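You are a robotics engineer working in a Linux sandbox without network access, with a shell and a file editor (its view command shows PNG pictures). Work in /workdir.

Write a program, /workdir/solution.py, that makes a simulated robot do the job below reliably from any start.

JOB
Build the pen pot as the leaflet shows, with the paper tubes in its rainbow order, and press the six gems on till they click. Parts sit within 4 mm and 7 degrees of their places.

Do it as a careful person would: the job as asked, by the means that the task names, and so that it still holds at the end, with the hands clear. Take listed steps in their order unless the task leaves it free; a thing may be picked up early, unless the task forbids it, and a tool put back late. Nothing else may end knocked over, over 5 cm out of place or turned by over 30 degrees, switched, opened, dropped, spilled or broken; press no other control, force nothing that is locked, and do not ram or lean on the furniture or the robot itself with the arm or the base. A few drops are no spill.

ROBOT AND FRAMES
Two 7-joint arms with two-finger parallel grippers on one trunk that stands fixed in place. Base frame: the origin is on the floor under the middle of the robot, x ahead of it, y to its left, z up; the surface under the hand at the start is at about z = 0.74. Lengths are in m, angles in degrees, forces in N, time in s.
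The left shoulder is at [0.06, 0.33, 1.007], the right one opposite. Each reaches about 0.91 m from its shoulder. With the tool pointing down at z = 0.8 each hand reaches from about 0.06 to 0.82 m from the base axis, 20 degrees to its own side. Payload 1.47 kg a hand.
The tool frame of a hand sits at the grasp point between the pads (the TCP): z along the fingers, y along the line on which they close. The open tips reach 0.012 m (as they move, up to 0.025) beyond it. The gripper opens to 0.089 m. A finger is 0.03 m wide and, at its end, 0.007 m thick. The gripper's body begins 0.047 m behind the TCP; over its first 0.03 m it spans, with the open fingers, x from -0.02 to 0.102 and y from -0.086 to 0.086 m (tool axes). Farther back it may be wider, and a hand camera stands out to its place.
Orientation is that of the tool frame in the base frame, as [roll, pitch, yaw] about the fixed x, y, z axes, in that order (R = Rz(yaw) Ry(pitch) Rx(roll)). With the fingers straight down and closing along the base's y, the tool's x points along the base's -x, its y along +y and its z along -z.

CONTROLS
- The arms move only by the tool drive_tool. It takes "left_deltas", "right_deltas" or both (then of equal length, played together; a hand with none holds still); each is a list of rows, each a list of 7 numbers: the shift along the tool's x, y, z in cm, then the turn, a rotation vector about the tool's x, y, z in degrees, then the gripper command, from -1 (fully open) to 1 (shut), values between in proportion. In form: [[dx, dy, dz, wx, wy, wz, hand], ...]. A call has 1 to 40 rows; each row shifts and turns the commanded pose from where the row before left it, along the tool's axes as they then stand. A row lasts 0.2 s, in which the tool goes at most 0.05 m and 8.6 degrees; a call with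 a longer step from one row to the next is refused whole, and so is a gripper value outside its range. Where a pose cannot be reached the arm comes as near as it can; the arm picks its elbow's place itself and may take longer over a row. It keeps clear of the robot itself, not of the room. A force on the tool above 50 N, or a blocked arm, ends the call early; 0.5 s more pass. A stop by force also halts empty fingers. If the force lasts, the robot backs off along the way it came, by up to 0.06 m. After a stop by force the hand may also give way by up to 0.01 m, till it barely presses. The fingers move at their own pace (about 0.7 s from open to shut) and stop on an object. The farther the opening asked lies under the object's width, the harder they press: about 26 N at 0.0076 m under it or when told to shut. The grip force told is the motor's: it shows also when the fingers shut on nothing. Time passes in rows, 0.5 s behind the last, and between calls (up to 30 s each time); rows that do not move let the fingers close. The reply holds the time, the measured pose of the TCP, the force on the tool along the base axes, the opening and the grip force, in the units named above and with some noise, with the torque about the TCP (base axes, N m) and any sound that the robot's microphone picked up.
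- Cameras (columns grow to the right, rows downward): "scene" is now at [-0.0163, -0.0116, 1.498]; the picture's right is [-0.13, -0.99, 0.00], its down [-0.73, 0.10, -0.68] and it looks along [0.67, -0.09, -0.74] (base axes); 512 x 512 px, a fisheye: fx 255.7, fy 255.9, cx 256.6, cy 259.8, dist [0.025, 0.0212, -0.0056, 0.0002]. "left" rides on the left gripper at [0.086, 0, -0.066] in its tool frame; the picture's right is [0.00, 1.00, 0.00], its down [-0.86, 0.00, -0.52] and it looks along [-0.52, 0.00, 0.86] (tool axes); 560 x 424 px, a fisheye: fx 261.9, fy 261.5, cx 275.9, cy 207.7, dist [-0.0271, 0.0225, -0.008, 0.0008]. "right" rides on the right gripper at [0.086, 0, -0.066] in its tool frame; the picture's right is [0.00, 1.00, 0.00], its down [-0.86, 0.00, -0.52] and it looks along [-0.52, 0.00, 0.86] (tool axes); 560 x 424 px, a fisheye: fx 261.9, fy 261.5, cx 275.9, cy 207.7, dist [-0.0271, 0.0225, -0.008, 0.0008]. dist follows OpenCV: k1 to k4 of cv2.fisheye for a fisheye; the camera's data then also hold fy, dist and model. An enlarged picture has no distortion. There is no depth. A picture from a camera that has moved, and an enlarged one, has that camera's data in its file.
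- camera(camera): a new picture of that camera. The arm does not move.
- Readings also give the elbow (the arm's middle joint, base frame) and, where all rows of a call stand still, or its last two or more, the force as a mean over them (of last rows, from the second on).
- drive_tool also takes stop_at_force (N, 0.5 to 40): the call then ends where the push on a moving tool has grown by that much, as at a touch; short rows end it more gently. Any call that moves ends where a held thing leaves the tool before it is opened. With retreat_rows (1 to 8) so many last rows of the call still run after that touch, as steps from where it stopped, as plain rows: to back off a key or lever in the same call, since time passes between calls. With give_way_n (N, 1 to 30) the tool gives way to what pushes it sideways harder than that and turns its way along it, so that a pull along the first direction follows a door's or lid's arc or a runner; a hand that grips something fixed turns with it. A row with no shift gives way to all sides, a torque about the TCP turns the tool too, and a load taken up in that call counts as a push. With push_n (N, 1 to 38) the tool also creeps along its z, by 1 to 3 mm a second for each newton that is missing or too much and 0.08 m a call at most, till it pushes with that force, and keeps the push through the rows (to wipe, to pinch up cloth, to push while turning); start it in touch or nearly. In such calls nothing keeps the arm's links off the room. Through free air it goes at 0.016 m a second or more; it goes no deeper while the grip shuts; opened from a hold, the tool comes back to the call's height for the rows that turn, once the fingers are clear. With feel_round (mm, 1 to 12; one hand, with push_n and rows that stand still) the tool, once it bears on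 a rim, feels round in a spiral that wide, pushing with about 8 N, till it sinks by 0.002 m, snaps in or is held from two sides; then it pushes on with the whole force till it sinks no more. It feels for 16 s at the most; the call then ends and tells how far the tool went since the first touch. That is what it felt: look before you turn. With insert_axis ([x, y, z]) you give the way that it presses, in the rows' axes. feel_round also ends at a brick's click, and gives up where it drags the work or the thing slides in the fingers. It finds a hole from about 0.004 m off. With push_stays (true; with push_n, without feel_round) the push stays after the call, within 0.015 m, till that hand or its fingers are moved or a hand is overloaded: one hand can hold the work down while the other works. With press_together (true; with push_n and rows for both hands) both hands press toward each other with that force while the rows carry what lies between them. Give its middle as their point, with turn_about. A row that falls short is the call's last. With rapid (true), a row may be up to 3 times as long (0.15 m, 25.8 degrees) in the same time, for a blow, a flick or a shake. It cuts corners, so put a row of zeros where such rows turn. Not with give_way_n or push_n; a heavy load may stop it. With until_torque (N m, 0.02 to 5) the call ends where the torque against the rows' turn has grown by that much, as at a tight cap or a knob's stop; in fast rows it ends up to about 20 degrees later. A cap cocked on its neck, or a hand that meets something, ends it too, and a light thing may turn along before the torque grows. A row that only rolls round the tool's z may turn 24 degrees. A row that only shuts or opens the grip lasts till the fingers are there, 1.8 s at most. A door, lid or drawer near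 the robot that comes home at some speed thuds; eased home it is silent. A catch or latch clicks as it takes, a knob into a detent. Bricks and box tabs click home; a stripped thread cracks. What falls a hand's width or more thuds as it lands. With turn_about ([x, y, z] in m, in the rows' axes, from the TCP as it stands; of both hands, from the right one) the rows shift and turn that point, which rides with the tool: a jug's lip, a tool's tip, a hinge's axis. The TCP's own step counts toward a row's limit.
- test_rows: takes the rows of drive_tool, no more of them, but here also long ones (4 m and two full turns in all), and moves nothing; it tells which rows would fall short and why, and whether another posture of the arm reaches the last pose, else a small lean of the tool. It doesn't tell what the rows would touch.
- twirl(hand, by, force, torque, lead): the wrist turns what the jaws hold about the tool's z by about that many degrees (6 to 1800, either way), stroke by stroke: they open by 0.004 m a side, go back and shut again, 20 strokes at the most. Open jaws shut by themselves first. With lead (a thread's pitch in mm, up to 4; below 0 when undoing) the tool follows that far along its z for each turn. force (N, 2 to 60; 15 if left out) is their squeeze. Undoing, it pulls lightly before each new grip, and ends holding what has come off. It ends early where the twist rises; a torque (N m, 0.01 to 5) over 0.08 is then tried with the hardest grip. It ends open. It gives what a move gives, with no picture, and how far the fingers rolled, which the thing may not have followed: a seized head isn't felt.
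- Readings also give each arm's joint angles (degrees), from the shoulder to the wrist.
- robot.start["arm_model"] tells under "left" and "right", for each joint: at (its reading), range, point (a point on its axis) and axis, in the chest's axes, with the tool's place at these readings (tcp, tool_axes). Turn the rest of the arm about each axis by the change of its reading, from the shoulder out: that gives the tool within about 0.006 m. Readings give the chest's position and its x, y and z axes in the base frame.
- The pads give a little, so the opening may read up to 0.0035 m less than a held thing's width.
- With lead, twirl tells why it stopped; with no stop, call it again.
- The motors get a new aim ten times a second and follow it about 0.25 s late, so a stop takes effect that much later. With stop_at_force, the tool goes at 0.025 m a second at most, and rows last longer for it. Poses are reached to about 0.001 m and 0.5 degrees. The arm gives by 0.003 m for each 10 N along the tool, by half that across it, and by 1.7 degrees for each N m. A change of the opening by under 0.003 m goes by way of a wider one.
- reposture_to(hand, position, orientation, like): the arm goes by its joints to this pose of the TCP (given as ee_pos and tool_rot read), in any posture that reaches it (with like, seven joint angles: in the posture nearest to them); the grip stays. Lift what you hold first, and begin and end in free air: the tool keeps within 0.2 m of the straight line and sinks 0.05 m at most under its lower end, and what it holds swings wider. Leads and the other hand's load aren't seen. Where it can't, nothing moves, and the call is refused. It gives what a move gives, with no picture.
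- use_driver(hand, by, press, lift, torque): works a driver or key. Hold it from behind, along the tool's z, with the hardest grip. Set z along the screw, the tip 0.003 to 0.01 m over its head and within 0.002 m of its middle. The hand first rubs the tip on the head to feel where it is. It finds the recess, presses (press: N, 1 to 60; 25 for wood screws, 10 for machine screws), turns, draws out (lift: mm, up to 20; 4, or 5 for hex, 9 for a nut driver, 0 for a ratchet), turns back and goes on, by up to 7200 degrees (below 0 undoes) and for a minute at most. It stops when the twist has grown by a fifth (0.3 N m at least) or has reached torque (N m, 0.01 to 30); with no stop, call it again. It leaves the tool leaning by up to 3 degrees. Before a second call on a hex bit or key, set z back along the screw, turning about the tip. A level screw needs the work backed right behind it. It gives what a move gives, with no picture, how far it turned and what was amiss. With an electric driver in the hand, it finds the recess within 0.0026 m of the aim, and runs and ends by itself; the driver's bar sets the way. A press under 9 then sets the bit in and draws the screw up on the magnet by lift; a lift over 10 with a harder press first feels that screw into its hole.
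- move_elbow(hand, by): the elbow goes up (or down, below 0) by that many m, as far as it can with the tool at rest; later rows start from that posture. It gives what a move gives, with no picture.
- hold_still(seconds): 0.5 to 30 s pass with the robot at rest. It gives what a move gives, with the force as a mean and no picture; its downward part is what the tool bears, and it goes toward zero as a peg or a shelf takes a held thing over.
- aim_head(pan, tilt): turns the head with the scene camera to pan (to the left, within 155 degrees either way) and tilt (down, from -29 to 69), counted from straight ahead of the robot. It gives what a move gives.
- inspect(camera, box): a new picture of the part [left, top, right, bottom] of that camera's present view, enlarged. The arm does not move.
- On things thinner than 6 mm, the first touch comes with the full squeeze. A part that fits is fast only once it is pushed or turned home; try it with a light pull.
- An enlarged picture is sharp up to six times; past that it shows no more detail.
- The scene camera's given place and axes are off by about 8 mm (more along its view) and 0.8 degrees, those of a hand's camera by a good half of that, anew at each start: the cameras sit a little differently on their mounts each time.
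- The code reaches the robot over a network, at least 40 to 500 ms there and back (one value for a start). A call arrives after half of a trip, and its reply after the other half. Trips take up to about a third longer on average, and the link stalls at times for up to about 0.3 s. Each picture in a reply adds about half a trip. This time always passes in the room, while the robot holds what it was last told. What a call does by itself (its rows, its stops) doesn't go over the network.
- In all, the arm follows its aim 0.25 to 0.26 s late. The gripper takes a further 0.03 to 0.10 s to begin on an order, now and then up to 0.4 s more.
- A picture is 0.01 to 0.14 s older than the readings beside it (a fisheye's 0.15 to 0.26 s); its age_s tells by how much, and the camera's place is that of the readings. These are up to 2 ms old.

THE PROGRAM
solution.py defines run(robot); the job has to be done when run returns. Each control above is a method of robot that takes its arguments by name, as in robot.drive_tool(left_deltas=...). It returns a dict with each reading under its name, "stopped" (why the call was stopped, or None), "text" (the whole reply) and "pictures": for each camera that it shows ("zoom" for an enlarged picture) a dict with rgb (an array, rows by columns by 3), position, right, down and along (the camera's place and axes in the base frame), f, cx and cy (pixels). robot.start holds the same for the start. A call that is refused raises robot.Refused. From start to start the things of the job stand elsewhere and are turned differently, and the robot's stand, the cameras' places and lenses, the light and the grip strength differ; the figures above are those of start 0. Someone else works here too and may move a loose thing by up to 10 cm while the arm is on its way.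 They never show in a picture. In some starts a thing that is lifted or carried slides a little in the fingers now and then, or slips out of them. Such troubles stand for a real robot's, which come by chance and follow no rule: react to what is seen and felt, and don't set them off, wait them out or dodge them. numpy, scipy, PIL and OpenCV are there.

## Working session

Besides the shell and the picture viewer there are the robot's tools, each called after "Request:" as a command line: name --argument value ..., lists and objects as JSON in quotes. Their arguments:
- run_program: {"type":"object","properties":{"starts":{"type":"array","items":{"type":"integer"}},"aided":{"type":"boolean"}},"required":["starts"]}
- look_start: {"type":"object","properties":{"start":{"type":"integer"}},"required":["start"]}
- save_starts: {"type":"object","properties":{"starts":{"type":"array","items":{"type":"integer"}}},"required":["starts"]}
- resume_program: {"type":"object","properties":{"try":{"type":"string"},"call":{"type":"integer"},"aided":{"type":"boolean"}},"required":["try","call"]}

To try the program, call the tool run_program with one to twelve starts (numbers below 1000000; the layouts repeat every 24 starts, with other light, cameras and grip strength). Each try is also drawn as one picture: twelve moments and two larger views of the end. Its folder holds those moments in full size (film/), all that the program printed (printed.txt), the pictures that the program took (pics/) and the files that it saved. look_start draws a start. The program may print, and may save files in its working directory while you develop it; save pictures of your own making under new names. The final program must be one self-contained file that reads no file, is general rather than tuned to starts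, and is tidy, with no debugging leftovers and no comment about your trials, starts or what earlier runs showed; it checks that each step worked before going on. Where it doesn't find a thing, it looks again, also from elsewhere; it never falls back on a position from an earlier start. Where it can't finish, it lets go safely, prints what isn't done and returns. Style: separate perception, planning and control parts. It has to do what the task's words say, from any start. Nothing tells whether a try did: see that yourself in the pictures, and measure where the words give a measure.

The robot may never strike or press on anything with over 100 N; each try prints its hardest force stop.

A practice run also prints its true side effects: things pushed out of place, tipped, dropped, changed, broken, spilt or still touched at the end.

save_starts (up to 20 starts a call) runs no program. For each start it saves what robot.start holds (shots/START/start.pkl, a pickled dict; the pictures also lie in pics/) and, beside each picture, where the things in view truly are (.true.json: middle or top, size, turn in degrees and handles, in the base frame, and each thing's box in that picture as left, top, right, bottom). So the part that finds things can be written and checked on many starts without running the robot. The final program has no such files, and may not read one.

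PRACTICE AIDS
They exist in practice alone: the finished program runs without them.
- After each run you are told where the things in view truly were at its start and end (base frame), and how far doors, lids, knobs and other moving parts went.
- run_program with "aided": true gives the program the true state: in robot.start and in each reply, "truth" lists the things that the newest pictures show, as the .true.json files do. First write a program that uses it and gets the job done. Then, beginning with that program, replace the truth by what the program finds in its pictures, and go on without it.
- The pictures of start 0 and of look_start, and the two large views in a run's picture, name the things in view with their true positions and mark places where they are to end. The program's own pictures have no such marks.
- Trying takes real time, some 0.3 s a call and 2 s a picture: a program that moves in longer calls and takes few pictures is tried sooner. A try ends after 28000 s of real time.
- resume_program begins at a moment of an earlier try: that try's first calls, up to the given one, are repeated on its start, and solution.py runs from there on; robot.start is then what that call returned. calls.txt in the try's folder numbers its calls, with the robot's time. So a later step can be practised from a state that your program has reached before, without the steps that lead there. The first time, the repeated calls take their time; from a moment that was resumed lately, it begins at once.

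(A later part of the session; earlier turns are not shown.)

Request:
run_program --starts '[1,5,7,3]'

```text
start 1: the program ran to its end; ended at 580 s after 402 calls; force stops 0; side effects: none; picture: runs/019_start1/film.png
truly, at the start (base frame, m): paper tube middle [0.64, 0.15, 0.795], turned -90.0 degrees; paper tube middle [0.64, -0.195, 0.795], turned -90.0 degrees; paper tube middle [0.71, 0.085, 0.795], turned -90.0 degrees; paper tube middle [0.71, -0.26, 0.795], turned -90.0 degrees; paper tube middle [0.71, 0.215, 0.795], turned -90.0 degrees; paper tube middle [0.64, -0.325, 0.795], turned -90.0 degrees; paper tube middle [0.71, -0.195, 0.795], turned -90.0 degrees; paper tube middle [0.71, 0.15, 0.795], turned -90.0 degrees; paper tube middle [0.64, -0.26, 0.795], turned -90.0 degrees; paper tube middle [0.64, 0.085, 0.795], turned -90.0 degrees; paper tube middle [0.71, -0.325, 0.795], turned -90.0 degrees; paper tube middle [0.64, 0.215, 0.795], turned -90.0 degrees; card liner middle [0.658, 0.299, 0.795], turned 9.0 degrees; stud collar middle [0.51, 0.224, 0.76], turned -80.0 degrees; press-on gem middle [0.547, 0.005, 0.754], turned -35.0 degrees; press-on gem middle [0.538, -0.027, 0.754], turned -94.0 degrees
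truly, at the end (base frame, m): paper tube middle [0.645, -0.025, 0.807], turned -70.0 degrees; paper tube middle [0.66, -0.081, 0.807], turned -89.0 degrees; paper tube middle [0.619, -0.04, 0.808], turned -87.0 degrees; paper tube middle [0.675, -0.055, 0.807], turned -78.0 degrees; paper tube middle [0.619, -0.069, 0.807], turned -106.0 degrees; paper tube middle [0.66, -0.029, 0.807], turned -74.0 degrees; paper tube middle [0.645, -0.085, 0.807], turned -86.0 degrees; paper tube middle [0.63, -0.029, 0.808], turned -75.0 degrees; paper tube middle [0.671, -0.07, 0.808], turned -89.0 degrees; paper tube middle [0.615, -0.054, 0.808], turned -74.0 degrees; paper tube middle [0.671, -0.04, 0.807], turned -75.0 degrees; paper tube middle [0.63, -0.08, 0.807], turned -105.0 degrees; card liner middle [0.646, -0.055, 0.807], turned 57.0 degrees; stud collar middle [0.647, -0.056, 0.856], turned -152.0 degrees; press-on gem middle [0.619, -0.07, 0.869], turned -51.0 degrees; press-on gem middle [0.62, -0.039, 0.869], turned -169.0 degrees
6.1 #359]   v95 measure_held gem foot[647.8 -25.1 898.1] top[647.3 -25.  910.1] tilt 2.1 yaw -60.1 sc 0.79 d_top[ 0.2 -0.2  0.7] d_foot[ 0.6 -0.4  0.7]
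[ 516.1 #360]   v96 fit_outline collar foot[647.2 -55.2 843.8] top[647.  -55.2 862.8] tilt 0.6 yaw -91.0 sc 0.92 d_top[1.5 1.  0.2] d_foot[1.5 1.  0.2]
[ 522.5 #363]    >> ['heard: snap']
[ 522.5 #363]   guarded from [ 0.1 -0.3  9.4] to [ 0.6 -0.   4.5] F [-0.9, 0.8, 6.8] twist -58
[ 525.3 #366]   v97 measure_at gem foot[647.9 -24.3 863.5] top[647.8 -24.3 875.5] tilt 0.5 yaw -0.0 sc 0.90 d_top[ 0.2 -0.7  0.6] d_foot[ 0.3 -0.6  0.6]
[ 525.3 #366] STEP 18 gem foot[539.2 -29.1 747.8] top[539.2 -29.1 759.8] tilt 0.0 yaw 0.0 sc 0.68
[ 530.0 #368]   v98 notice 2  
[ 532.8 #370]   v99 sight gem foot[537.9 -27.2 747.8] top[537.9 -27.2 759.8] tilt 0.0 yaw -0.0 sc 0.88 d_top[-0.1 -1.3  0. ] d_foot[-0.1 -1.3  0. ]
[ 537.0 #372]   took right twist 43 lean 6 open 0.0142 direct
[ 541.0 #374]   v100 measure_held gem foot[620.1 -39.4 896.1] top[620.1 -39.4 908.1] tilt 0.2 yaw -75.0 sc 0.81 d_top[ 0.3 -0.   0.1] d_foot[ 0.4 -0.   0.1]
[ 541.0 #375]   v101 fit_outline collar foot[646.8 -55.1 843.8] top[646.6 -55.1 862.8] tilt 0.5 yaw -91.2 sc 0.91 d_top[-0.4  0.1 -0.1] d_foot[-0.4  0.1 -0.1]
[ 551.0 #381]    >> ['heard: snap']
[ 551.0 #381]   guarded from [-0.7 -0.3  9.8] to [1.  0.1 4.4] F [-0.7, -0.1, 7.5] twist -27
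[ 553.8 #384]   v102 measure_at gem foot[620.2 -38.6 863.3] top[620.2 -38.6 875.3] tilt 0.1 yaw -0.0 sc 0.83 d_top[0.5 0.1 0.8] d_foot[0.5 0.2 0.8]
[ 553.8 #384] STEP 19 gem foot[547.    5.5 747.8] top[547.    5.5 759.8] tilt 0.0 yaw 0.0 sc 1.00
[ 556.5 #386]   v103 notice 1  
[ 559.5 #388]   v104 sight gem foot[546.7   5.2 747.8] top[546.7   5.2 759.8] tilt 0.0 yaw 0.0 sc 0.95 d_top[-0.8 -0.1  0. ] d_foot[-0.8 -0.1  0. ]
[ 563.5 #390]   took right twist -20 lean 6 open 0.0145 direct
[ 566.1 #392]   v105 measure_held gem foot[619.2 -69.4 896.6] top[619.2 -69.4 908.6] tilt 0.1 yaw -15.0 sc 0.81 d_top[ 0.1 -0.   0.1] d_foot[ 0.1 -0.   0.1]
[ 566.1 #393]   v106 fit_outline collar foot[646.6 -55.3 843.8] top[646.4 -55.3 862.8] tilt 0.5 yaw -91.9 sc 0.95 d_top[-0.2 -0.2 -0. ] d_foot[-0.2 -0.3 -0. ]
[ 572.5 #396]    >> ['heard: snap']
[ 572.5 #396]   guarded from [ 0.3 -0.2  9.8] to [1.5 0.1 4.5] F [-1.1, -0.5, 6.1] twist -25
[ 575.3 #399]   v107 measure_at gem foot[619.3 -70.3 863.2] top[619.2 -70.3 875.2] tilt 0.2 yaw -0.0 sc 0.80 d_top[ 0.6 -0.2  0.7] d_foot[ 0.6 -0.2  0.7]
The pen pot is built.
[ 579.8 #402] end

start 5: the program ran to its end; ended at 630 s after 407 calls; force stops 0; side effects: none; picture: runs/019_start5/film.png
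truly, at the start (base frame, m): paper tube middle [0.69, 0.25, 0.795], turned -90.0 degrees; paper tube middle [0.69, -0.095, 0.795], turned -90.0 degrees; paper tube middle [0.76, 0.185, 0.795], turned -90.0 degrees; paper tube middle [0.76, -0.16, 0.795], turned -90.0 degrees; paper tube middle [0.76, 0.315, 0.795], turned -90.0 degrees; paper tube middle [0.69, -0.225, 0.795], turned -90.0 degrees; paper tube middle [0.76, -0.095, 0.795], turned -90.0 degrees; paper tube middle [0.76, 0.25, 0.795], turned -90.0 degrees; paper tube middle [0.69, -0.16, 0.795], turned -90.0 degrees; paper tube middle [0.69, 0.185, 0.795], turned -90.0 degrees; paper tube middle [0.76, -0.225, 0.795], turned -90.0 degrees; paper tube middle [0.69, 0.315, 0.795], turned -90.0 degrees; card liner middle [0.635, 0.193, 0.795], turned 99.0 degrees; stud collar middle [0.551, 0.107, 0.76], turned 5.0 degrees; press-on gem middle [0.69, -0.029, 0.754], turned 125.0 degrees; press-on gem middle [0.512, -0.171, 0.754], turned 154.0 degrees
truly, at the end (base frame, m): paper tube middle [0.695, 0.075, 0.807], turned -74.0 degrees; paper tube middle [0.71, 0.019, 0.807], turned -94.0 degrees; paper tube middle [0.669, 0.06, 0.807], turned -75.0 degrees; paper tube middle [0.725, 0.046, 0.807], turned -90.0 degrees; paper tube middle [0.669, 0.031, 0.807], turned -151.0 degrees; paper tube middle [0.71, 0.072, 0.807], turned -105.0 degrees; paper tube middle [0.695, 0.016, 0.807], turned -104.0 degrees; paper tube middle [0.68, 0.071, 0.807], turned -70.0 degrees; paper tube middle [0.721, 0.03, 0.807], turned -103.0 degrees; paper tube middle [0.665, 0.045, 0.807], turned -90.0 degrees; paper tube middle [0.721, 0.06, 0.808], turned -76.0 degrees; paper tube middle [0.68, 0.02, 0.808],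 turned -90.0 degrees; card liner middle [0.694, 0.046, 0.807], turned 86.0 degrees; stud collar middle [0.696, 0.047, 0.856], turned -31.0 degrees; press-on gem middle [0.668, 0.032, 0.869], turned 140.0 degrees; press-on gem middle [0.697, 0.079, 0.869], turned 94.0 degrees
543.1 #352]   v92 measure_held gem foot[696.   77.7 895.2] top[696.1  77.7 907.2] tilt 0.2 yaw -60.1 sc 0.83 d_top[-0.2  0.  -0.1] d_foot[-0.2 -0.  -0.1]
[ 543.1 #353]   v93 fit_outline collar foot[696.3  46.2 844.3] top[696.   46.3 863.3] tilt 1.0 yaw -90.3 sc 0.91 d_top[ 0.2 -0.3 -0.1] d_foot[ 0.1 -0.3 -0.1]
[ 553.9 #359]    >> ['heard: snap']
[ 553.9 #359]   guarded from [-0.2  0.  10.7] to [0.6 0.1 3.9] F [-0.2, 0.2, 4.9] twist -68
[ 556.8 #362]   v94 measure_at gem foot[696.4  77.5 863.7] top[696.4  77.5 875.7] tilt 0.2 yaw -0.0 sc 0.83 d_top[ 0.3 -0.3  0.6] d_foot[ 0.3 -0.3  0.6]
[ 556.8 #362] STEP 18 gem foot[ 619.7 -121.4  748.2] top[ 619.7 -121.4  760.2] tilt 0.0 yaw 0.0 sc 1.00
[ 566.6 #367]   v95 notice 2  
[ 569.3 #369]   v96 sight gem foot[ 618.9 -121.9  748.2] top[ 618.9 -121.9  760.2] tilt 0.0 yaw 0.0 sc 0.94 d_top[-0.1 -0.4  0. ] d_foot[-0.1 -0.4  0. ]
[ 573.6 #371]   took right twist 10 lean 12 open 0.0144 direct
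[ 576.7 #373]   v97 measure_held gem foot[669.7  62.3 897.4] top[669.6  62.2 909.4] tilt 0.6 yaw -0.2 sc 0.79 d_top[0.3 0.1 0.1] d_foot[0.4 0.2 0.2]
[ 576.7 #374]   v98 fit_outline collar foot[696.4  46.1 844.5] top[696.1  46.1 863.5] tilt 0.9 yaw -90.3 sc 0.87 d_top[ 0.2 -0.2  0.2] d_foot[ 0.2 -0.1  0.2]
[ 587.1 #380]    >> ['heard: snap']
[ 587.1 #380]   guarded from [ 0.  -0.1  9.8] to [0.4 0.3 4.3] F [0.3, -0.1, 6.0] twist -2
[ 590.0 #383]   v99 measure_at gem foot[669.4  62.  863.8] top[669.5  61.8 875.8] tilt 0.8 yaw 0.0 sc 0.82 d_top[ 0.5 -0.1  0.7] d_foot[0.5 0.  0.7]
[ 590.0 #383] STEP 19 gem foot[565.8 -54.3 748.2] top[565.8 -54.3 760.2] tilt 0.0 yaw 0.0 sc 0.90
[ 600.6 #388]   v100 notice 1  
[ 603.9 #390]   v101 sight gem foot[565.4 -54.3 748.2] top[565.4 -54.3 760.2] tilt 0.0 yaw -0.0 sc 0.92 d_top[-1.  0.  0.] d_foot[-1.  0.  0.]
[ 608.1 #392]   took left twist 7 lean 6 open 0.0141 direct
[ 611.2 #394]   v102 measure_held gem foot[669.   29.7 897.5] top[668.9  29.7 909.5] tilt 0.5 yaw 29.9 sc 0.76 d_top[-0.1 -0.2  0. ] d_foot[-0.  -0.2  0. ]
[ 611.2 #395]   v103 fit_outline collar foot[696.1  45.5 844.5] top[695.9  45.6 863.5] tilt 0.8 yaw -90.9 sc 0.89 d_top[-0.3 -0.5  0. ] d_foot[-0.3 -0.5  0. ]
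[ 622.0 #401]    >> ['heard: snap']
[ 622.0 #401]   guarded from [-0.3  0.2 10.9] to [-0.3  0.4  4.4] F [-0.8, -0.9, 4.4] twist 26
[ 624.9 #404]   v104 measure_at gem foot[668.3  31.8 863.9] top[668.3  31.7 875.9] tilt 0.6 yaw -0.0 sc 0.79 d_top[-0.1  1.4  0.7] d_foot[-0.   1.5  0.7]
The pen pot is built.
[ 630.3 #407] end

start 7: the program ran to its end; ended at 553 s after 374 calls; force stops 0; side effects: none; picture: runs/019_start7/film.png
truly, at the start (base frame, m): paper tube middle [0.54, 0.15, 0.795], turned -90.0 degrees; paper tube middle [0.54, -0.195, 0.795], turned -90.0 degrees; paper tube middle [0.61, 0.085, 0.795], turned -90.0 degrees; paper tube middle [0.61, -0.26, 0.795], turned -90.0 degrees; paper tube middle [0.61, 0.215, 0.795], turned -90.0 degrees; paper tube middle [0.54, -0.325, 0.795], turned -90.0 degrees; paper tube middle [0.61, -0.195, 0.795], turned -90.0 degrees; paper tube middle [0.61, 0.15, 0.795], turned -90.0 degrees; paper tube middle [0.54, -0.26, 0.795], turned -90.0 degrees; paper tube middle [0.54, 0.085, 0.795], turned -90.0 degrees; paper tube middle [0.61, -0.325, 0.795], turned -90.0 degrees; paper tube middle [0.54, 0.215, 0.795], turned -90.0 degrees; card liner middle [0.444, 0.142, 0.795], turned 66.0 degrees; stud collar middle [0.456, 0.271, 0.76], turned -18.0 degrees; press-on gem middle [0.328, -0.124, 0.746], turned 115.0 degrees; press-on gem middle [0.527, -0.144, 0.754], turned -84.0 degrees
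truly, at the end (base frame, m): paper tube middle [0.545, -0.024, 0.807], turned -88.0 degrees; paper tube middle [0.56, -0.081, 0.807], turned -108.0 degrees; paper tube middle [0.519, -0.039, 0.807], turned -72.0 degrees; paper tube middle [0.575, -0.055, 0.807], turned -48.0 degrees; paper tube middle [0.519, -0.069, 0.807], turned -133.0 degrees; paper tube middle [0.56, -0.029, 0.807], turned -90.0 degrees; paper tube middle [0.545, -0.085, 0.807], turned -86.0 degrees; paper tube middle [0.53, -0.029, 0.807], turned -95.0 degrees; paper tube middle [0.571, -0.07, 0.807], turned -107.0 degrees; paper tube middle [0.515, -0.055, 0.807], turned -72.0 degrees; paper tube middle [0.571, -0.04, 0.807], turned -90.0 degrees; paper tube middle [0.53, -0.081, 0.807], turned -75.0 degrees; card liner middle [0.545, -0.055, 0.807], turned 165.0 degrees; stud collar middle [0.546, -0.054, 0.856], turned -32.0 degrees; press-on gem middle [0.519, -0.038, 0.869], turned 116.0 degrees; press-on gem middle [0.547, -0.023, 0.869], turned -54.0 degrees
1.0 #325]   v87 measure_held gem foot[546.1 -21.7 898.8] top[545.5 -22.3 910.8] tilt 3.8 yaw 30.0 sc 0.88 d_top[-0.  -0.6 -0.1] d_foot[ 0.5 -0.  -0.1]
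[ 481.0 #326]   v88 fit_outline collar foot[546.2 -53.5 843.7] top[546.1 -53.6 862.7] tilt 0.6 yaw -91.7 sc 0.55 d_top[-0.1 -0.  -0.2] d_foot[-0.2  0.  -0.2]
[ 491.1 #332]    >> ['heard: snap']
[ 491.1 #332]   guarded from [-0.5  0.3  9.7] to [ 1.1 -1.   3.8] F [-0.9, 1.0, 6.6] twist 81
[ 494.1 #335]   v89 measure_at gem foot[547.8 -22.9 863.4] top[547.7 -22.9 875.4] tilt 0.5 yaw -0.0 sc 0.69 d_top[ 0.7 -0.8  0.5] d_foot[ 0.8 -0.8  0.5]
[ 494.1 #335] STEP 18 gem foot[ 328.4 -123.7  739.7] top[ 328.4 -123.7  751.7] tilt 0.0 yaw 0.0 sc 1.00
[ 497.1 #337]   v90 notice 2  
[ 499.5 #339]   v91 sight gem foot[ 327.5 -124.4  739.7] top[ 327.5 -124.4  751.7] tilt 0.0 yaw 0.0 sc 0.87 d_top[-0.4 -0.9  0. ] d_foot[-0.4 -0.9  0. ]
[ 503.7 #341]   took left twist 75 lean 6 open 0.0139 direct
[ 506.9 #343]   v92 measure_held gem foot[518.4 -36.5 897.8] top[518.3 -36.5 909.8] tilt 0.5 yaw 0.0 sc 0.77 d_top[ 0.  -0.4  0. ] d_foot[ 0.1 -0.4  0. ]
[ 506.9 #344]   v93 fit_outline collar foot[546.4 -54.4 843.7] top[546.2 -54.6 862.7] tilt 0.8 yaw -92.0 sc 0.91 d_top[ 0.1 -1.  -0.1] d_foot[ 0.2 -0.9 -0.1]
[ 517.1 #350]    >> ['heard: snap']
[ 517.1 #350]   guarded from [ 0.5 -0.5 10.3] to [ 0.3 -1.   4.2] F [-0.6, 0.3, 6.2] twist 54
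[ 519.9 #353]   v94 measure_at gem foot[519.3 -37.6 863.3] top[519.4 -37.7 875.3] tilt 0.8 yaw 0.0 sc 0.79 d_top[-0.1  0.1  0.8] d_foot[-0.2  0.3  0.8]
[ 519.9 #353] STEP 19 gem foot[622.5 -84.9 747.7] top[622.5 -84.9 759.7] tilt 0.0 yaw 0.0 sc 0.94
[ 529.5 #358]   v95 notice 1  
[ 532.2 #360]   v96 sight gem foot[621.8 -85.9 747.7] top[621.8 -85.9 759.7] tilt 0.0 yaw 0.0 sc 0.91 d_top[-0.7 -0.2  0. ] d_foot[-0.7 -0.2  0. ]
[ 536.3 #362]   took right twist 82 lean 36 open 0.0145 direct
[ 538.9 #364]   v97 measure_held gem foot[518.7 -69.9 895.2] top[519.2 -70.8 907.1] tilt 4.8 yaw 14.9 sc 0.83 d_top[ 0.4 -1.2 -1.4] d_foot[-0.1 -0.3 -1.4]
[ 538.9 #365]   v98 fit_outline collar foot[545.2 -54.9 843.6] top[545.  -55.  862.6] tilt 0.6 yaw -91.2 sc 0.68 d_top[-1.2 -0.4 -0.1] d_foot[-1.2 -0.4 -0.1]
[ 545.5 #368]    >> ['heard: snap']
[ 545.5 #368]   guarded from [-0.2 -0.3  9.1] to [0.9 0.3 3.4] F [-0.2, 0.3, 5.3] twist 90
[ 548.3 #371]   v99 measure_at gem foot[518.2 -69.1 862.8] top[518.2 -69.1 874.8] tilt 0.2 yaw 0.0 sc 0.72 d_top[0.8 1.1 0.6] d_foot[0.7 1.1 0.6]
The pen pot is built.
[ 552.7 #374] end

start 3: the program ran to its end; ended at 993 s after 666 calls; force stops 0; side effects: none; picture: runs/019_start3/film.png
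truly, at the start (base frame, m): paper tube middle [0.69, 0.25, 0.795], turned -90.0 degrees; paper tube middle [0.69, -0.095, 0.795], turned -90.0 degrees; paper tube middle [0.76, 0.185, 0.795], turned -90.0 degrees; paper tube middle [0.76, -0.16, 0.795], turned -90.0 degrees; paper tube middle [0.76, 0.315, 0.795], turned -90.0 degrees; paper tube middle [0.69, -0.225, 0.795], turned -90.0 degrees; paper tube middle [0.76, -0.095, 0.795], turned -90.0 degrees; paper tube middle [0.76, 0.25, 0.795], turned -90.0 degrees; paper tube middle [0.69, -0.16, 0.795], turned -90.0 degrees; paper tube middle [0.69, 0.185, 0.795], turned -90.0 degrees; paper tube middle [0.76, -0.225, 0.795], turned -90.0 degrees; paper tube middle [0.69, 0.315, 0.795], turned -90.0 degrees; card liner middle [0.57, 0.264, 0.795], turned -126.0 degrees; stud collar middle [0.531, 0.058, 0.76], turned 126.0 degrees; press-on gem middle [0.491, -0.277, 0.746], turned 162.0 degrees; press-on gem middle [0.713, -0.307, 0.754], turned 41.0 degrees
truly, at the end (base frame, m): paper tube middle [0.695, 0.075, 0.807], turned -75.0 degrees; paper tube middle [0.709, 0.019, 0.807], turned -75.0 degrees; paper tube middle [0.669, 0.06, 0.807], turned -74.0 degrees; paper tube middle [0.725, 0.045, 0.807], turned -75.0 degrees; paper tube middle [0.668, 0.03, 0.807], turned -123.0 degrees; paper tube middle [0.71, 0.071, 0.807], turned -135.0 degrees; paper tube middle [0.694, 0.015, 0.807], turned -74.0 degrees; paper tube middle [0.68, 0.071, 0.807], turned -75.0 degrees; paper tube middle [0.72, 0.03, 0.807], turned -105.0 degrees; paper tube middle [0.664, 0.045, 0.807], turned -30.0 degrees; paper tube middle [0.721, 0.06, 0.807], turned -108.0 degrees; paper tube middle [0.679, 0.019, 0.807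], turned -106.0 degrees; card liner middle [0.696, 0.045, 0.807], turned -125.0 degrees; stud collar middle [0.719, 0.148, 0.764], turned -34.0 degrees; press-on gem middle [0.598, -0.218, 0.754], turned 81.0 degrees; press-on gem middle [0.566, 0.146, 0.754], turned -19.0 degrees
t[-0.  -0.8 -0. ]
[ 923.7 #618]   guarded from [-0.  -0.3 10.2] to [ 0.4 -0.3 -0.6] F [-0.8, -0.1, -0.2] twist 7
[ 925.0 #620]   v158 measure_held gem foot[721.8  61.5 889.6] top[721.7  61.5 901.6] tilt 0.4 yaw -0.1 sc 0.77 d_top[ 0.1 -0.   0.1] d_foot[ 0.1 -0.   0.1]
[ 925.0 #621]   v159 fit_outline collar foot[694.4  43.4 844.3] top[694.   43.6 863.3] tilt 1.2 yaw -88.7 sc 0.23 d_top[-0.3 -0.2  0. ] d_foot[-0.3 -0.2  0. ]
[ 932.0 #624]   guarded from [0.3 0.1 9.9] to [ 0.3 -1.3 -0.9] F [0.2, 0.2, 0.5] twist 7
[ 933.3 #626]   v160 measure_held gem foot[721.6  57.5 889.9] top[721.7  57.5 901.9] tilt 0.2 yaw -0.1 sc 0.75 d_top[ 0.1 -0.   0.1] d_foot[ 0.  -0.   0.1]
[ 933.3 #627]   v161 fit_outline collar foot[694.6  43.6 844.3] top[694.2  43.8 863.3] tilt 1.3 yaw -88.7 sc 0.24 d_top[-0.1 -0.   0. ] d_foot[-0.1 -0.   0. ]
[ 940.3 #630]   guarded from [0.1 0.3 9.4] to [-0.9  1.1 -0.7] F [0.0, 0.3, 0.0] twist 7
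[ 941.6 #632]   v162 measure_held gem foot[720.3  60.5 889.6] top[720.2  60.4 901.6] tilt 0.3 yaw -0.1 sc 0.75 d_top[ 0.  -0.   0.1] d_foot[ 0.  -0.   0.1]
[ 941.6 #633]   v163 fit_outline collar foot[695.6  44.  844.4] top[695.2  44.2 863.4] tilt 1.2 yaw -88.7 sc 0.26 d_top[0.9 0.4 0.1] d_foot[0.9 0.4 0.1]
[ 948.6 #636]   guarded from [-0.2  0.3 10.2] to [-0.1  0.1 -0.1] F [-0.2, -0.9, -0.3] twist 7
[ 949.9 #638]   v164 measure_held gem foot[723.9  58.8 889.7] top[723.9  58.9 901.7] tilt 0.1 yaw -0.1 sc 0.76 d_top[ 0. -0.  0.] d_foot[0. 0. 0.]
the gem will not click on; trying again
[ 953.3 #640]   v165 measure_held gem foot[ 562.8 -154.1  897.4] top[ 562.8 -154.1  909.4] tilt 0.0 yaw -0.0 sc 0.80 d_top[-0. -0.  0.] d_foot[-0. -0.  0.]
[ 958.3 #642]    >> ['stopped in row 8 (left hand): the force on the tool changed by as much as was asked; the commanded pose now li']
[ 958.3 #642]   guarded from [-1.  -0.4 12.4] to [-0.2  0.8  2.3] F [1.1, -0.2, 0.7] twist 29
[ 960.9 #645]   v166 sight gem foot[ 564.  -153.9  748.4] top[ 564.  -153.9  760.4] tilt 0.0 yaw 0.0 sc 0.91 d_top[-0.2 -0.3 -1.3] d_foot[-0.2 -0.3 -1.3]
[ 971.0 #651]   v167 measure_at gem foot[724.   58.1 863.6] top[724.   58.1 875.6] tilt 0.2 yaw -0.0 sc 0.53 d_top[ 2.8 -2.  -0.1] d_foot[ 2.7 -2.1 -0.1]
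[ 977.8 #659]   v168 notice 4  
[ 977.8 #659] STEP 16 gem foot[ 563.  -154.3  748.4] top[ 563.  -154.3  760.4] tilt 0.0 yaw 0.0 sc 0.77
[ 984.1 #661]   v169 notice 4  
[ 986.8 #663]   v170 sight None 
the gem is not where it was seen; trying again
Not done: gem, gem, gem, gem
[ 992.5 #666] end
```

```bash
cd /workdir; grep -n "trying again\|!!\|calib" runs/019_start*/printed.txt | cut -c1-230; grep -n "STEP 12" runs/019_start3/printed.txt; awk '/STEP 12/{f=1} f' runs/019_start3/printed.txt | head -60 | cut -c1-220
```

```text
runs/019_start1/printed.txt:2:[  52.2 #30] calib [72, 72, 72, 71, 63, 72, 72, 72, 72, 62] base [645.  -54.9 747.8] 0.21 misfit 0.09 [(array([-3.2,  1.8,  3.7]), array([-1.6, -1.1, -3.8])), (array([-3. , -0.9,  3.9]), array([-3.9, 
runs/019_start1/printed.txt:105:the gem is not where it was seen; trying again
runs/019_start1/printed.txt:121:the gem sits badly in the fingers; trying again
runs/019_start3/printed.txt:2:[  53.9 #30] calib [72, 72, 72, 71, 61, 72, 72, 72, 71, 63] base [694.9  45.3 748.4] -0.17 misfit 0.08 [(array([ 1.9,  0.5, -3.7]), array([ 4.1, -5.8,  1.9])), (array([ 5. ,  1.8, -8. ]), array([-0.3,
runs/019_start3/printed.txt:123:the right arm did not get through: it fell short; trying again
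runs/019_start3/printed.txt:139:the left arm did not get through: it fell short; trying again
runs/019_start3/printed.txt:172:the gem will not click on; trying again
runs/019_start3/printed.txt:174:the gem slipped out of the fingers; trying again
runs/019_start3/printed.txt:176:the left arm did not get through: stopped in row 1 (left hand): the held thing left the tool; the commanded pose is now the measured one; trying again
runs/019_start3/printed.txt:208:the gem will not click on; trying again
runs/019_start3/printed.txt:221:the gem sits badly in the fingers; trying again
runs/019_start3/printed.txt:257:the gem will not click on; trying again
runs/019_start3/printed.txt:267:the gem is not where it was seen; trying again
runs/019_start5/printed.txt:2:[  52.7 #30] calib [72, 72, 72, 70, 62, 72, 72, 72, 68, 62] base [695.   45.2 748.2] 0.19 misfit 0.07 [(array([ 3.7,  1.4, -4.5]), array([-1.2, -3.8, -2.5])), (array([2.3, 1.6, 3. ]), array([0.1, 2.9,
runs/019_start7/printed.txt:2:[  49.4 #30] calib [72, 72, 72, 70, 62, 72, 72, 72, 72, 61] base [545.1 -54.9 747.7] -0.04 misfit 0.09 [(array([ 2.1, -0.5, -1.5]), array([-2.3, -0.6,  2.7])), (array([ 4.4, -0.3, -0.2]), array([1.7, 
90:[ 345.7 #228] STEP 12 liner foot[570.7 263.9 748.4] top[570.7 263.9 842.4] tilt 0.0 yaw 0.0 sc 0.85
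[ 345.7 #228] STEP 12 liner foot[570.7 263.9 748.4] top[570.7 263.9 842.4] tilt 0.0 yaw 0.0 sc 0.85
[ 348.7 #230]   v62 notice 8  
[ 350.9 #232]   v63 sight liner foot[569.9 264.2 748.4] top[569.9 264.2 842.4] tilt 0.0 yaw 0.0 sc 0.96 d_top[-4.4 -0.6 -0. ] d_foot[-4.4 -0.6 -0. ]
[ 355.7 #234]   took left twist -8 lean 12 open 0.0425 direct
[ 359.0 #236]   v64 measure_held liner foot[693.6  45.6 876.4] top[693.7  45.  970.4] tilt 0.4 yaw -0.2 sc 0.91 d_top[-0.5  0.1 -0.2] d_foot[-0.9  1.  -0.2]
[ 366.1 #238]   guarded from [-0.1 -0.5 85.6] to [ 0.4 -0.3  1.4] F [0.9, -0.5, -0.2] twist 9
[ 368.7 #241]   v65 measure_at liner foot[695.8  46.1 760.4] top[695.4  44.7 854.4] tilt 0.9 yaw -0.2 sc 0.76 d_top[ 0.5 -0.6 -0.1] d_foot[ 0.8  0.8 -0. ]
[ 368.7 #241] STEP 13 collar foot[527.5  59.  748.4] top[527.5  59.  767.4] tilt 0.0 yaw 0.0 sc 0.84
[ 372.2 #243]   v66 notice 7  
[ 375.3 #245]   v67 sight collar foot[530.6  58.3 748.4] top[530.6  58.3 767.4] tilt 0.0 yaw 6.6 sc 0.78 d_top[-2.9  0.6 -0. ] d_foot[-2.9  0.6 -0. ]
[ 379.8 #247]   took left twist 47 lean 12 open 0.0323 direct
[ 382.7 #249]   v68 measure_held collar foot[695.7  46.8 876.6] top[695.4  46.9 895.6] tilt 1.0 yaw -29.3 sc 0.83 d_top[-0.3  1.2  0. ] d_foot[0.1 1.1 0. ]
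[ 387.4 #251]   guarded from [ 0.  -0.1 16.7] to [-0.2 -1.1  1.5] F [0.5, -1.0, 2.6] twist 4
[ 390.0 #254]   v69 measure_at collar foot[694.7  44.2 844.5] top[694.4  44.5 863.5] tilt 1.2 yaw -88.4 sc 0.85 d_top[-0.5 -0.8  0.1] d_foot[-0.2 -1.1  0.1]
[ 390.0 #254] STEP 14 gem foot[ 619.  -325.2  748.4] top[ 619.  -325.2  760.4] tilt 0.0 yaw 0.0 sc 0.53
[ 398.9 #259]   v70 notice 6  
[ 401.5 #261]   v71 sight gem foot[ 621.1 -322.8  748.4] top[ 621.1 -322.8  760.4] tilt 0.0 yaw 0.0 sc 0.87 d_top[-0.1 -0.2  0. ] d_foot[-0.1 -0.2  0. ]
[ 405.9 #263]   took right twist 29 lean 12 open 0.014 direct
[ 409.8 #265]   v72 measure_held gem foot[692.2  12.5 892.4] top[691.8  12.3 904.4] tilt 1.9 yaw 0.2 sc 0.78 d_top[-1.4 -0.8 -2.7] d_foot[-1.  -0.6 -2.7]
[ 409.8 #266]   v73 fit_outline collar foot[694.7  44.2 844.3] top[694.4  44.5 863.3] tilt 1.2 yaw -88.4 sc 0.77 d_top[-0.  -0.  -0.2] d_foot[ 0.  -0.  -0.2]
[ 420.6 #272]   guarded from [-0.5  0.3 10.4] to [ 0.  -0.4  5.3] F [-0.6, -0.4, 3.8] twist 1
[ 421.9 #274]   v74 measure_held gem foot[695.8  13.3 891. ] top[695.9  13.4 903. ] tilt 0.5 yaw -0.2 sc 0.77 d_top[ 0.   0.1 -0. ] d_foot[ 0.   0.1 -0. ]
[ 421.9 #275]   v75 fit_outline collar foot[694.2  44.2 844.8] top[693.9  44.3 863.8] tilt 1.0 yaw -88.4 sc 0.84 d_top[-0.6 -0.1  0.5] d_foot[-0.6 -0.1  0.5]
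[ 432.6 #281]    >> ['heard: snap']
[ 432.6 #281]   guarded from [-0.1 -0.6  9.8] to [-0.5 -0.7  0.8] F [1.1, -0.4, 2.0] twist 2
[ 435.2 #284]   v76 measure_at gem foot[696.5  13.4 864.6] top[696.4  13.3 876.6] tilt 0.7 yaw -0.0 sc 0.81 d_top[1.7 0.5 0.6] d_foot[1.7 0.6 0.6]
[ 435.2 #284] STEP 15 gem foot[ 712.8 -306.6  748.4] top[ 712.8 -306.6  760.4] tilt 0.0 yaw 0.0 sc 1.00
[ 438.5 #286]   v77 notice 5  
[ 441.1 #288]   v78 sight gem foot[ 713.2 -307.   748.4] top[ 713.2 -307.   760.4] tilt 0.0 yaw 0.0 sc 0.87 d_top[ 0.  -0.7  0. ] d_foot[ 0.  -0.7  0. ]
[ 445.4 #290]   took right twist 58 lean 24 open 0.014 direct
[ 449.3 #292]   v79 measure_held gem foot[718.4  30.  897. ] top[718.4  30.  909. ] tilt 0.3 yaw -59.9 sc 0.83 d_top[-0.   0.1  0.1] d_foot[-0.   0.1  0.1]
[ 449.3 #293]   v80 fit_outline collar foot[695.2  45.1 844.7] top[694.9  45.2 863.7] tilt 1.1 yaw -87.8 sc 0.51 d_top[ 1.   0.9 -0.1] d_foot[ 1.   0.9 -0.1]
[ 456.5 #296]   guarded from [-0.1 -0.2 10.4] to [2.3 1.5 7.8] F [0.0, -0.7, 7.1] twist -28
the right arm did not get through: it fell short; trying again
[ 460.3 #299]   v81 measure_held gem foot[566.5 146.2 893.3] top[566.5 146.3 905.3] tilt 0.1 yaw -60.2 sc 0.80 d_top[-0.1 -0.  -0.1] d_foot[-0.1 -0.  -0.1]
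[ 465.6 #301]   guarded from [ 0.2 -2.9 14.2] to [0.7 0.7 1. ] F [0.4, 0.5, 0.7] twist -43
[ 468.2 #304]   v82 sight gem foot[565.7 146.6 748.4] top[565.7 146.6 760.4] tilt 0.0 yaw -0.0 sc 0.94 d_top[-0.2  0.2  0. ] d_foot[-0.3  0.2  0. ]
[ 478.0 #310]   v83 measure_at gem foot[720.9  33.6 864.2] top[721.   33.6 876.2] tilt 0.1 yaw 0.0 sc 0.13 d_top[-1.8  3.1 -0. ] d_foot[-1.8  3.1 -0. ]
[ 484.6 #318]   v84 notice 5  
[ 484.6 #318] STEP 15 gem foot[ 763.3 -291.6  748.4] top[ 763.3 -291.6  760.4] tilt 0.0 yaw 0.0 sc 0.67
[ 489.9 #320]   v85 notice 5  
[ 492.4 #322]   v86 sight gem foot[ 763.9 -289.6  748.4] top[ 763.9 -289.6  760.4] tilt 0.0 yaw 0.0 sc 0.94 d_top[-0.5 -0.1  0. ] d_foot[-0.5 -0.1  0. ]
[ 496.8 #324]   took right twist 12 lean 18 open 0.0138 direct
[ 500.6 #326]   v87 measure_held gem foot[721.9  32.9 899.2] top[721.8  32.8 911.2] tilt 0.6 yaw -14.8 sc 0.75 d_top[-0.1 -0.1  0.1] d_foot[-0.  -0.   0.1]
[ 500.6 #327]   v88 fit_outline collar foot[694.3  44.3 844.7] top[694.   44.5 863.7] tilt 1.1 yaw -87.6 sc 0.52 d_top[-0.9 -0.7 -0. ] d_foot[-0.9 -0.7 -0. ]
[ 511.7 #333]    >> ['heard: snap']
[ 511.7 #333]   guarded from [-0.4  0.3 10.8] to [-0.1  0.4  3.1] F [0.0, -0.6, 3.9] twist -29
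[ 514.7 #336]   v89 measure_at gem foot[722.2  29.  864.8] top[722.3  28.9 876.8] tilt 0.5 yaw 0.0 sc 0.81 d_top[ 0.4 -1.   0.6] d_foot[ 0.4 -0.9  0.6]
[ 514.7 #336] STEP 16 gem foot[ 489.2 -277.5  740.4] top[ 489.2 -277.5  752.4] tilt 0.0 yaw 0.0 sc 1.00
the left arm did not get through: it fell short; trying again
[ 535.8 #346]   v90 measure_at gem foot[717.7  57.9 863.9] top[717.8  57.8 875.9] tilt 0.1 yaw 0.0 sc 0.14 d_top[-2.8 -3.5 -0. ] d_foot[-2.8 -3.5 -0. ]
[ 542.4 #354]   v91 notice 4  
[ 542.4 #354] STEP 16 gem foot[ 489.  -277.5  740.4] top[ 489.  -277.5  752.4] tilt 0.0 yaw 0.0 sc 1.00
[ 548.8 #356]   v92 notice 4  
[ 551.4 #358]   v93 sight gem foot[ 490.8 -276.6  740.4] top[ 490.8 -276.6  752.4] tilt 0.0 yaw 0.0 sc 0.90 d_top[-1.   0.5  0. ] d_foot[-1.   0.5  0. ]
[ 555.7 #360]   took left twist 25 lean 24 open 0.0139 direct
[ 560.0 #362]   v94 measure_held gem foot[715.8  62.7 894.9] top[717.9  62.1 906.7] tilt 10.6 yaw 15.6 sc 0.86 d_top[-1.1  0.4 -4.3] d_foot[-3.2  0.9 -4.1]
[ 563.8 #364]   v95 measure_held gem foot[720.5  61.8 898.5] top[720.5  61.8 910.5] tilt 0.2 yaw -45.2 sc 0.82 d_top[-0.   0.1 -0.1] d_foot[-0.   0.1 -0.1]
[ 563.8 #365]   v96 fit_outline collar foot[694.1  43.8 844.5] top[693.8  44.  863.5] tilt 1.2 yaw -87.3 sc 0.72 d_top[-0.2 -0.5 -0.1] d_foot[-0.1 -0.5 -0.1]
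[ 570.7 #368]   guarded from [ 0.2 -0.3  9.8] to [ 0.9 -0.1  3.7] F [-0.1, 0.1, 5.0] twist -53
```

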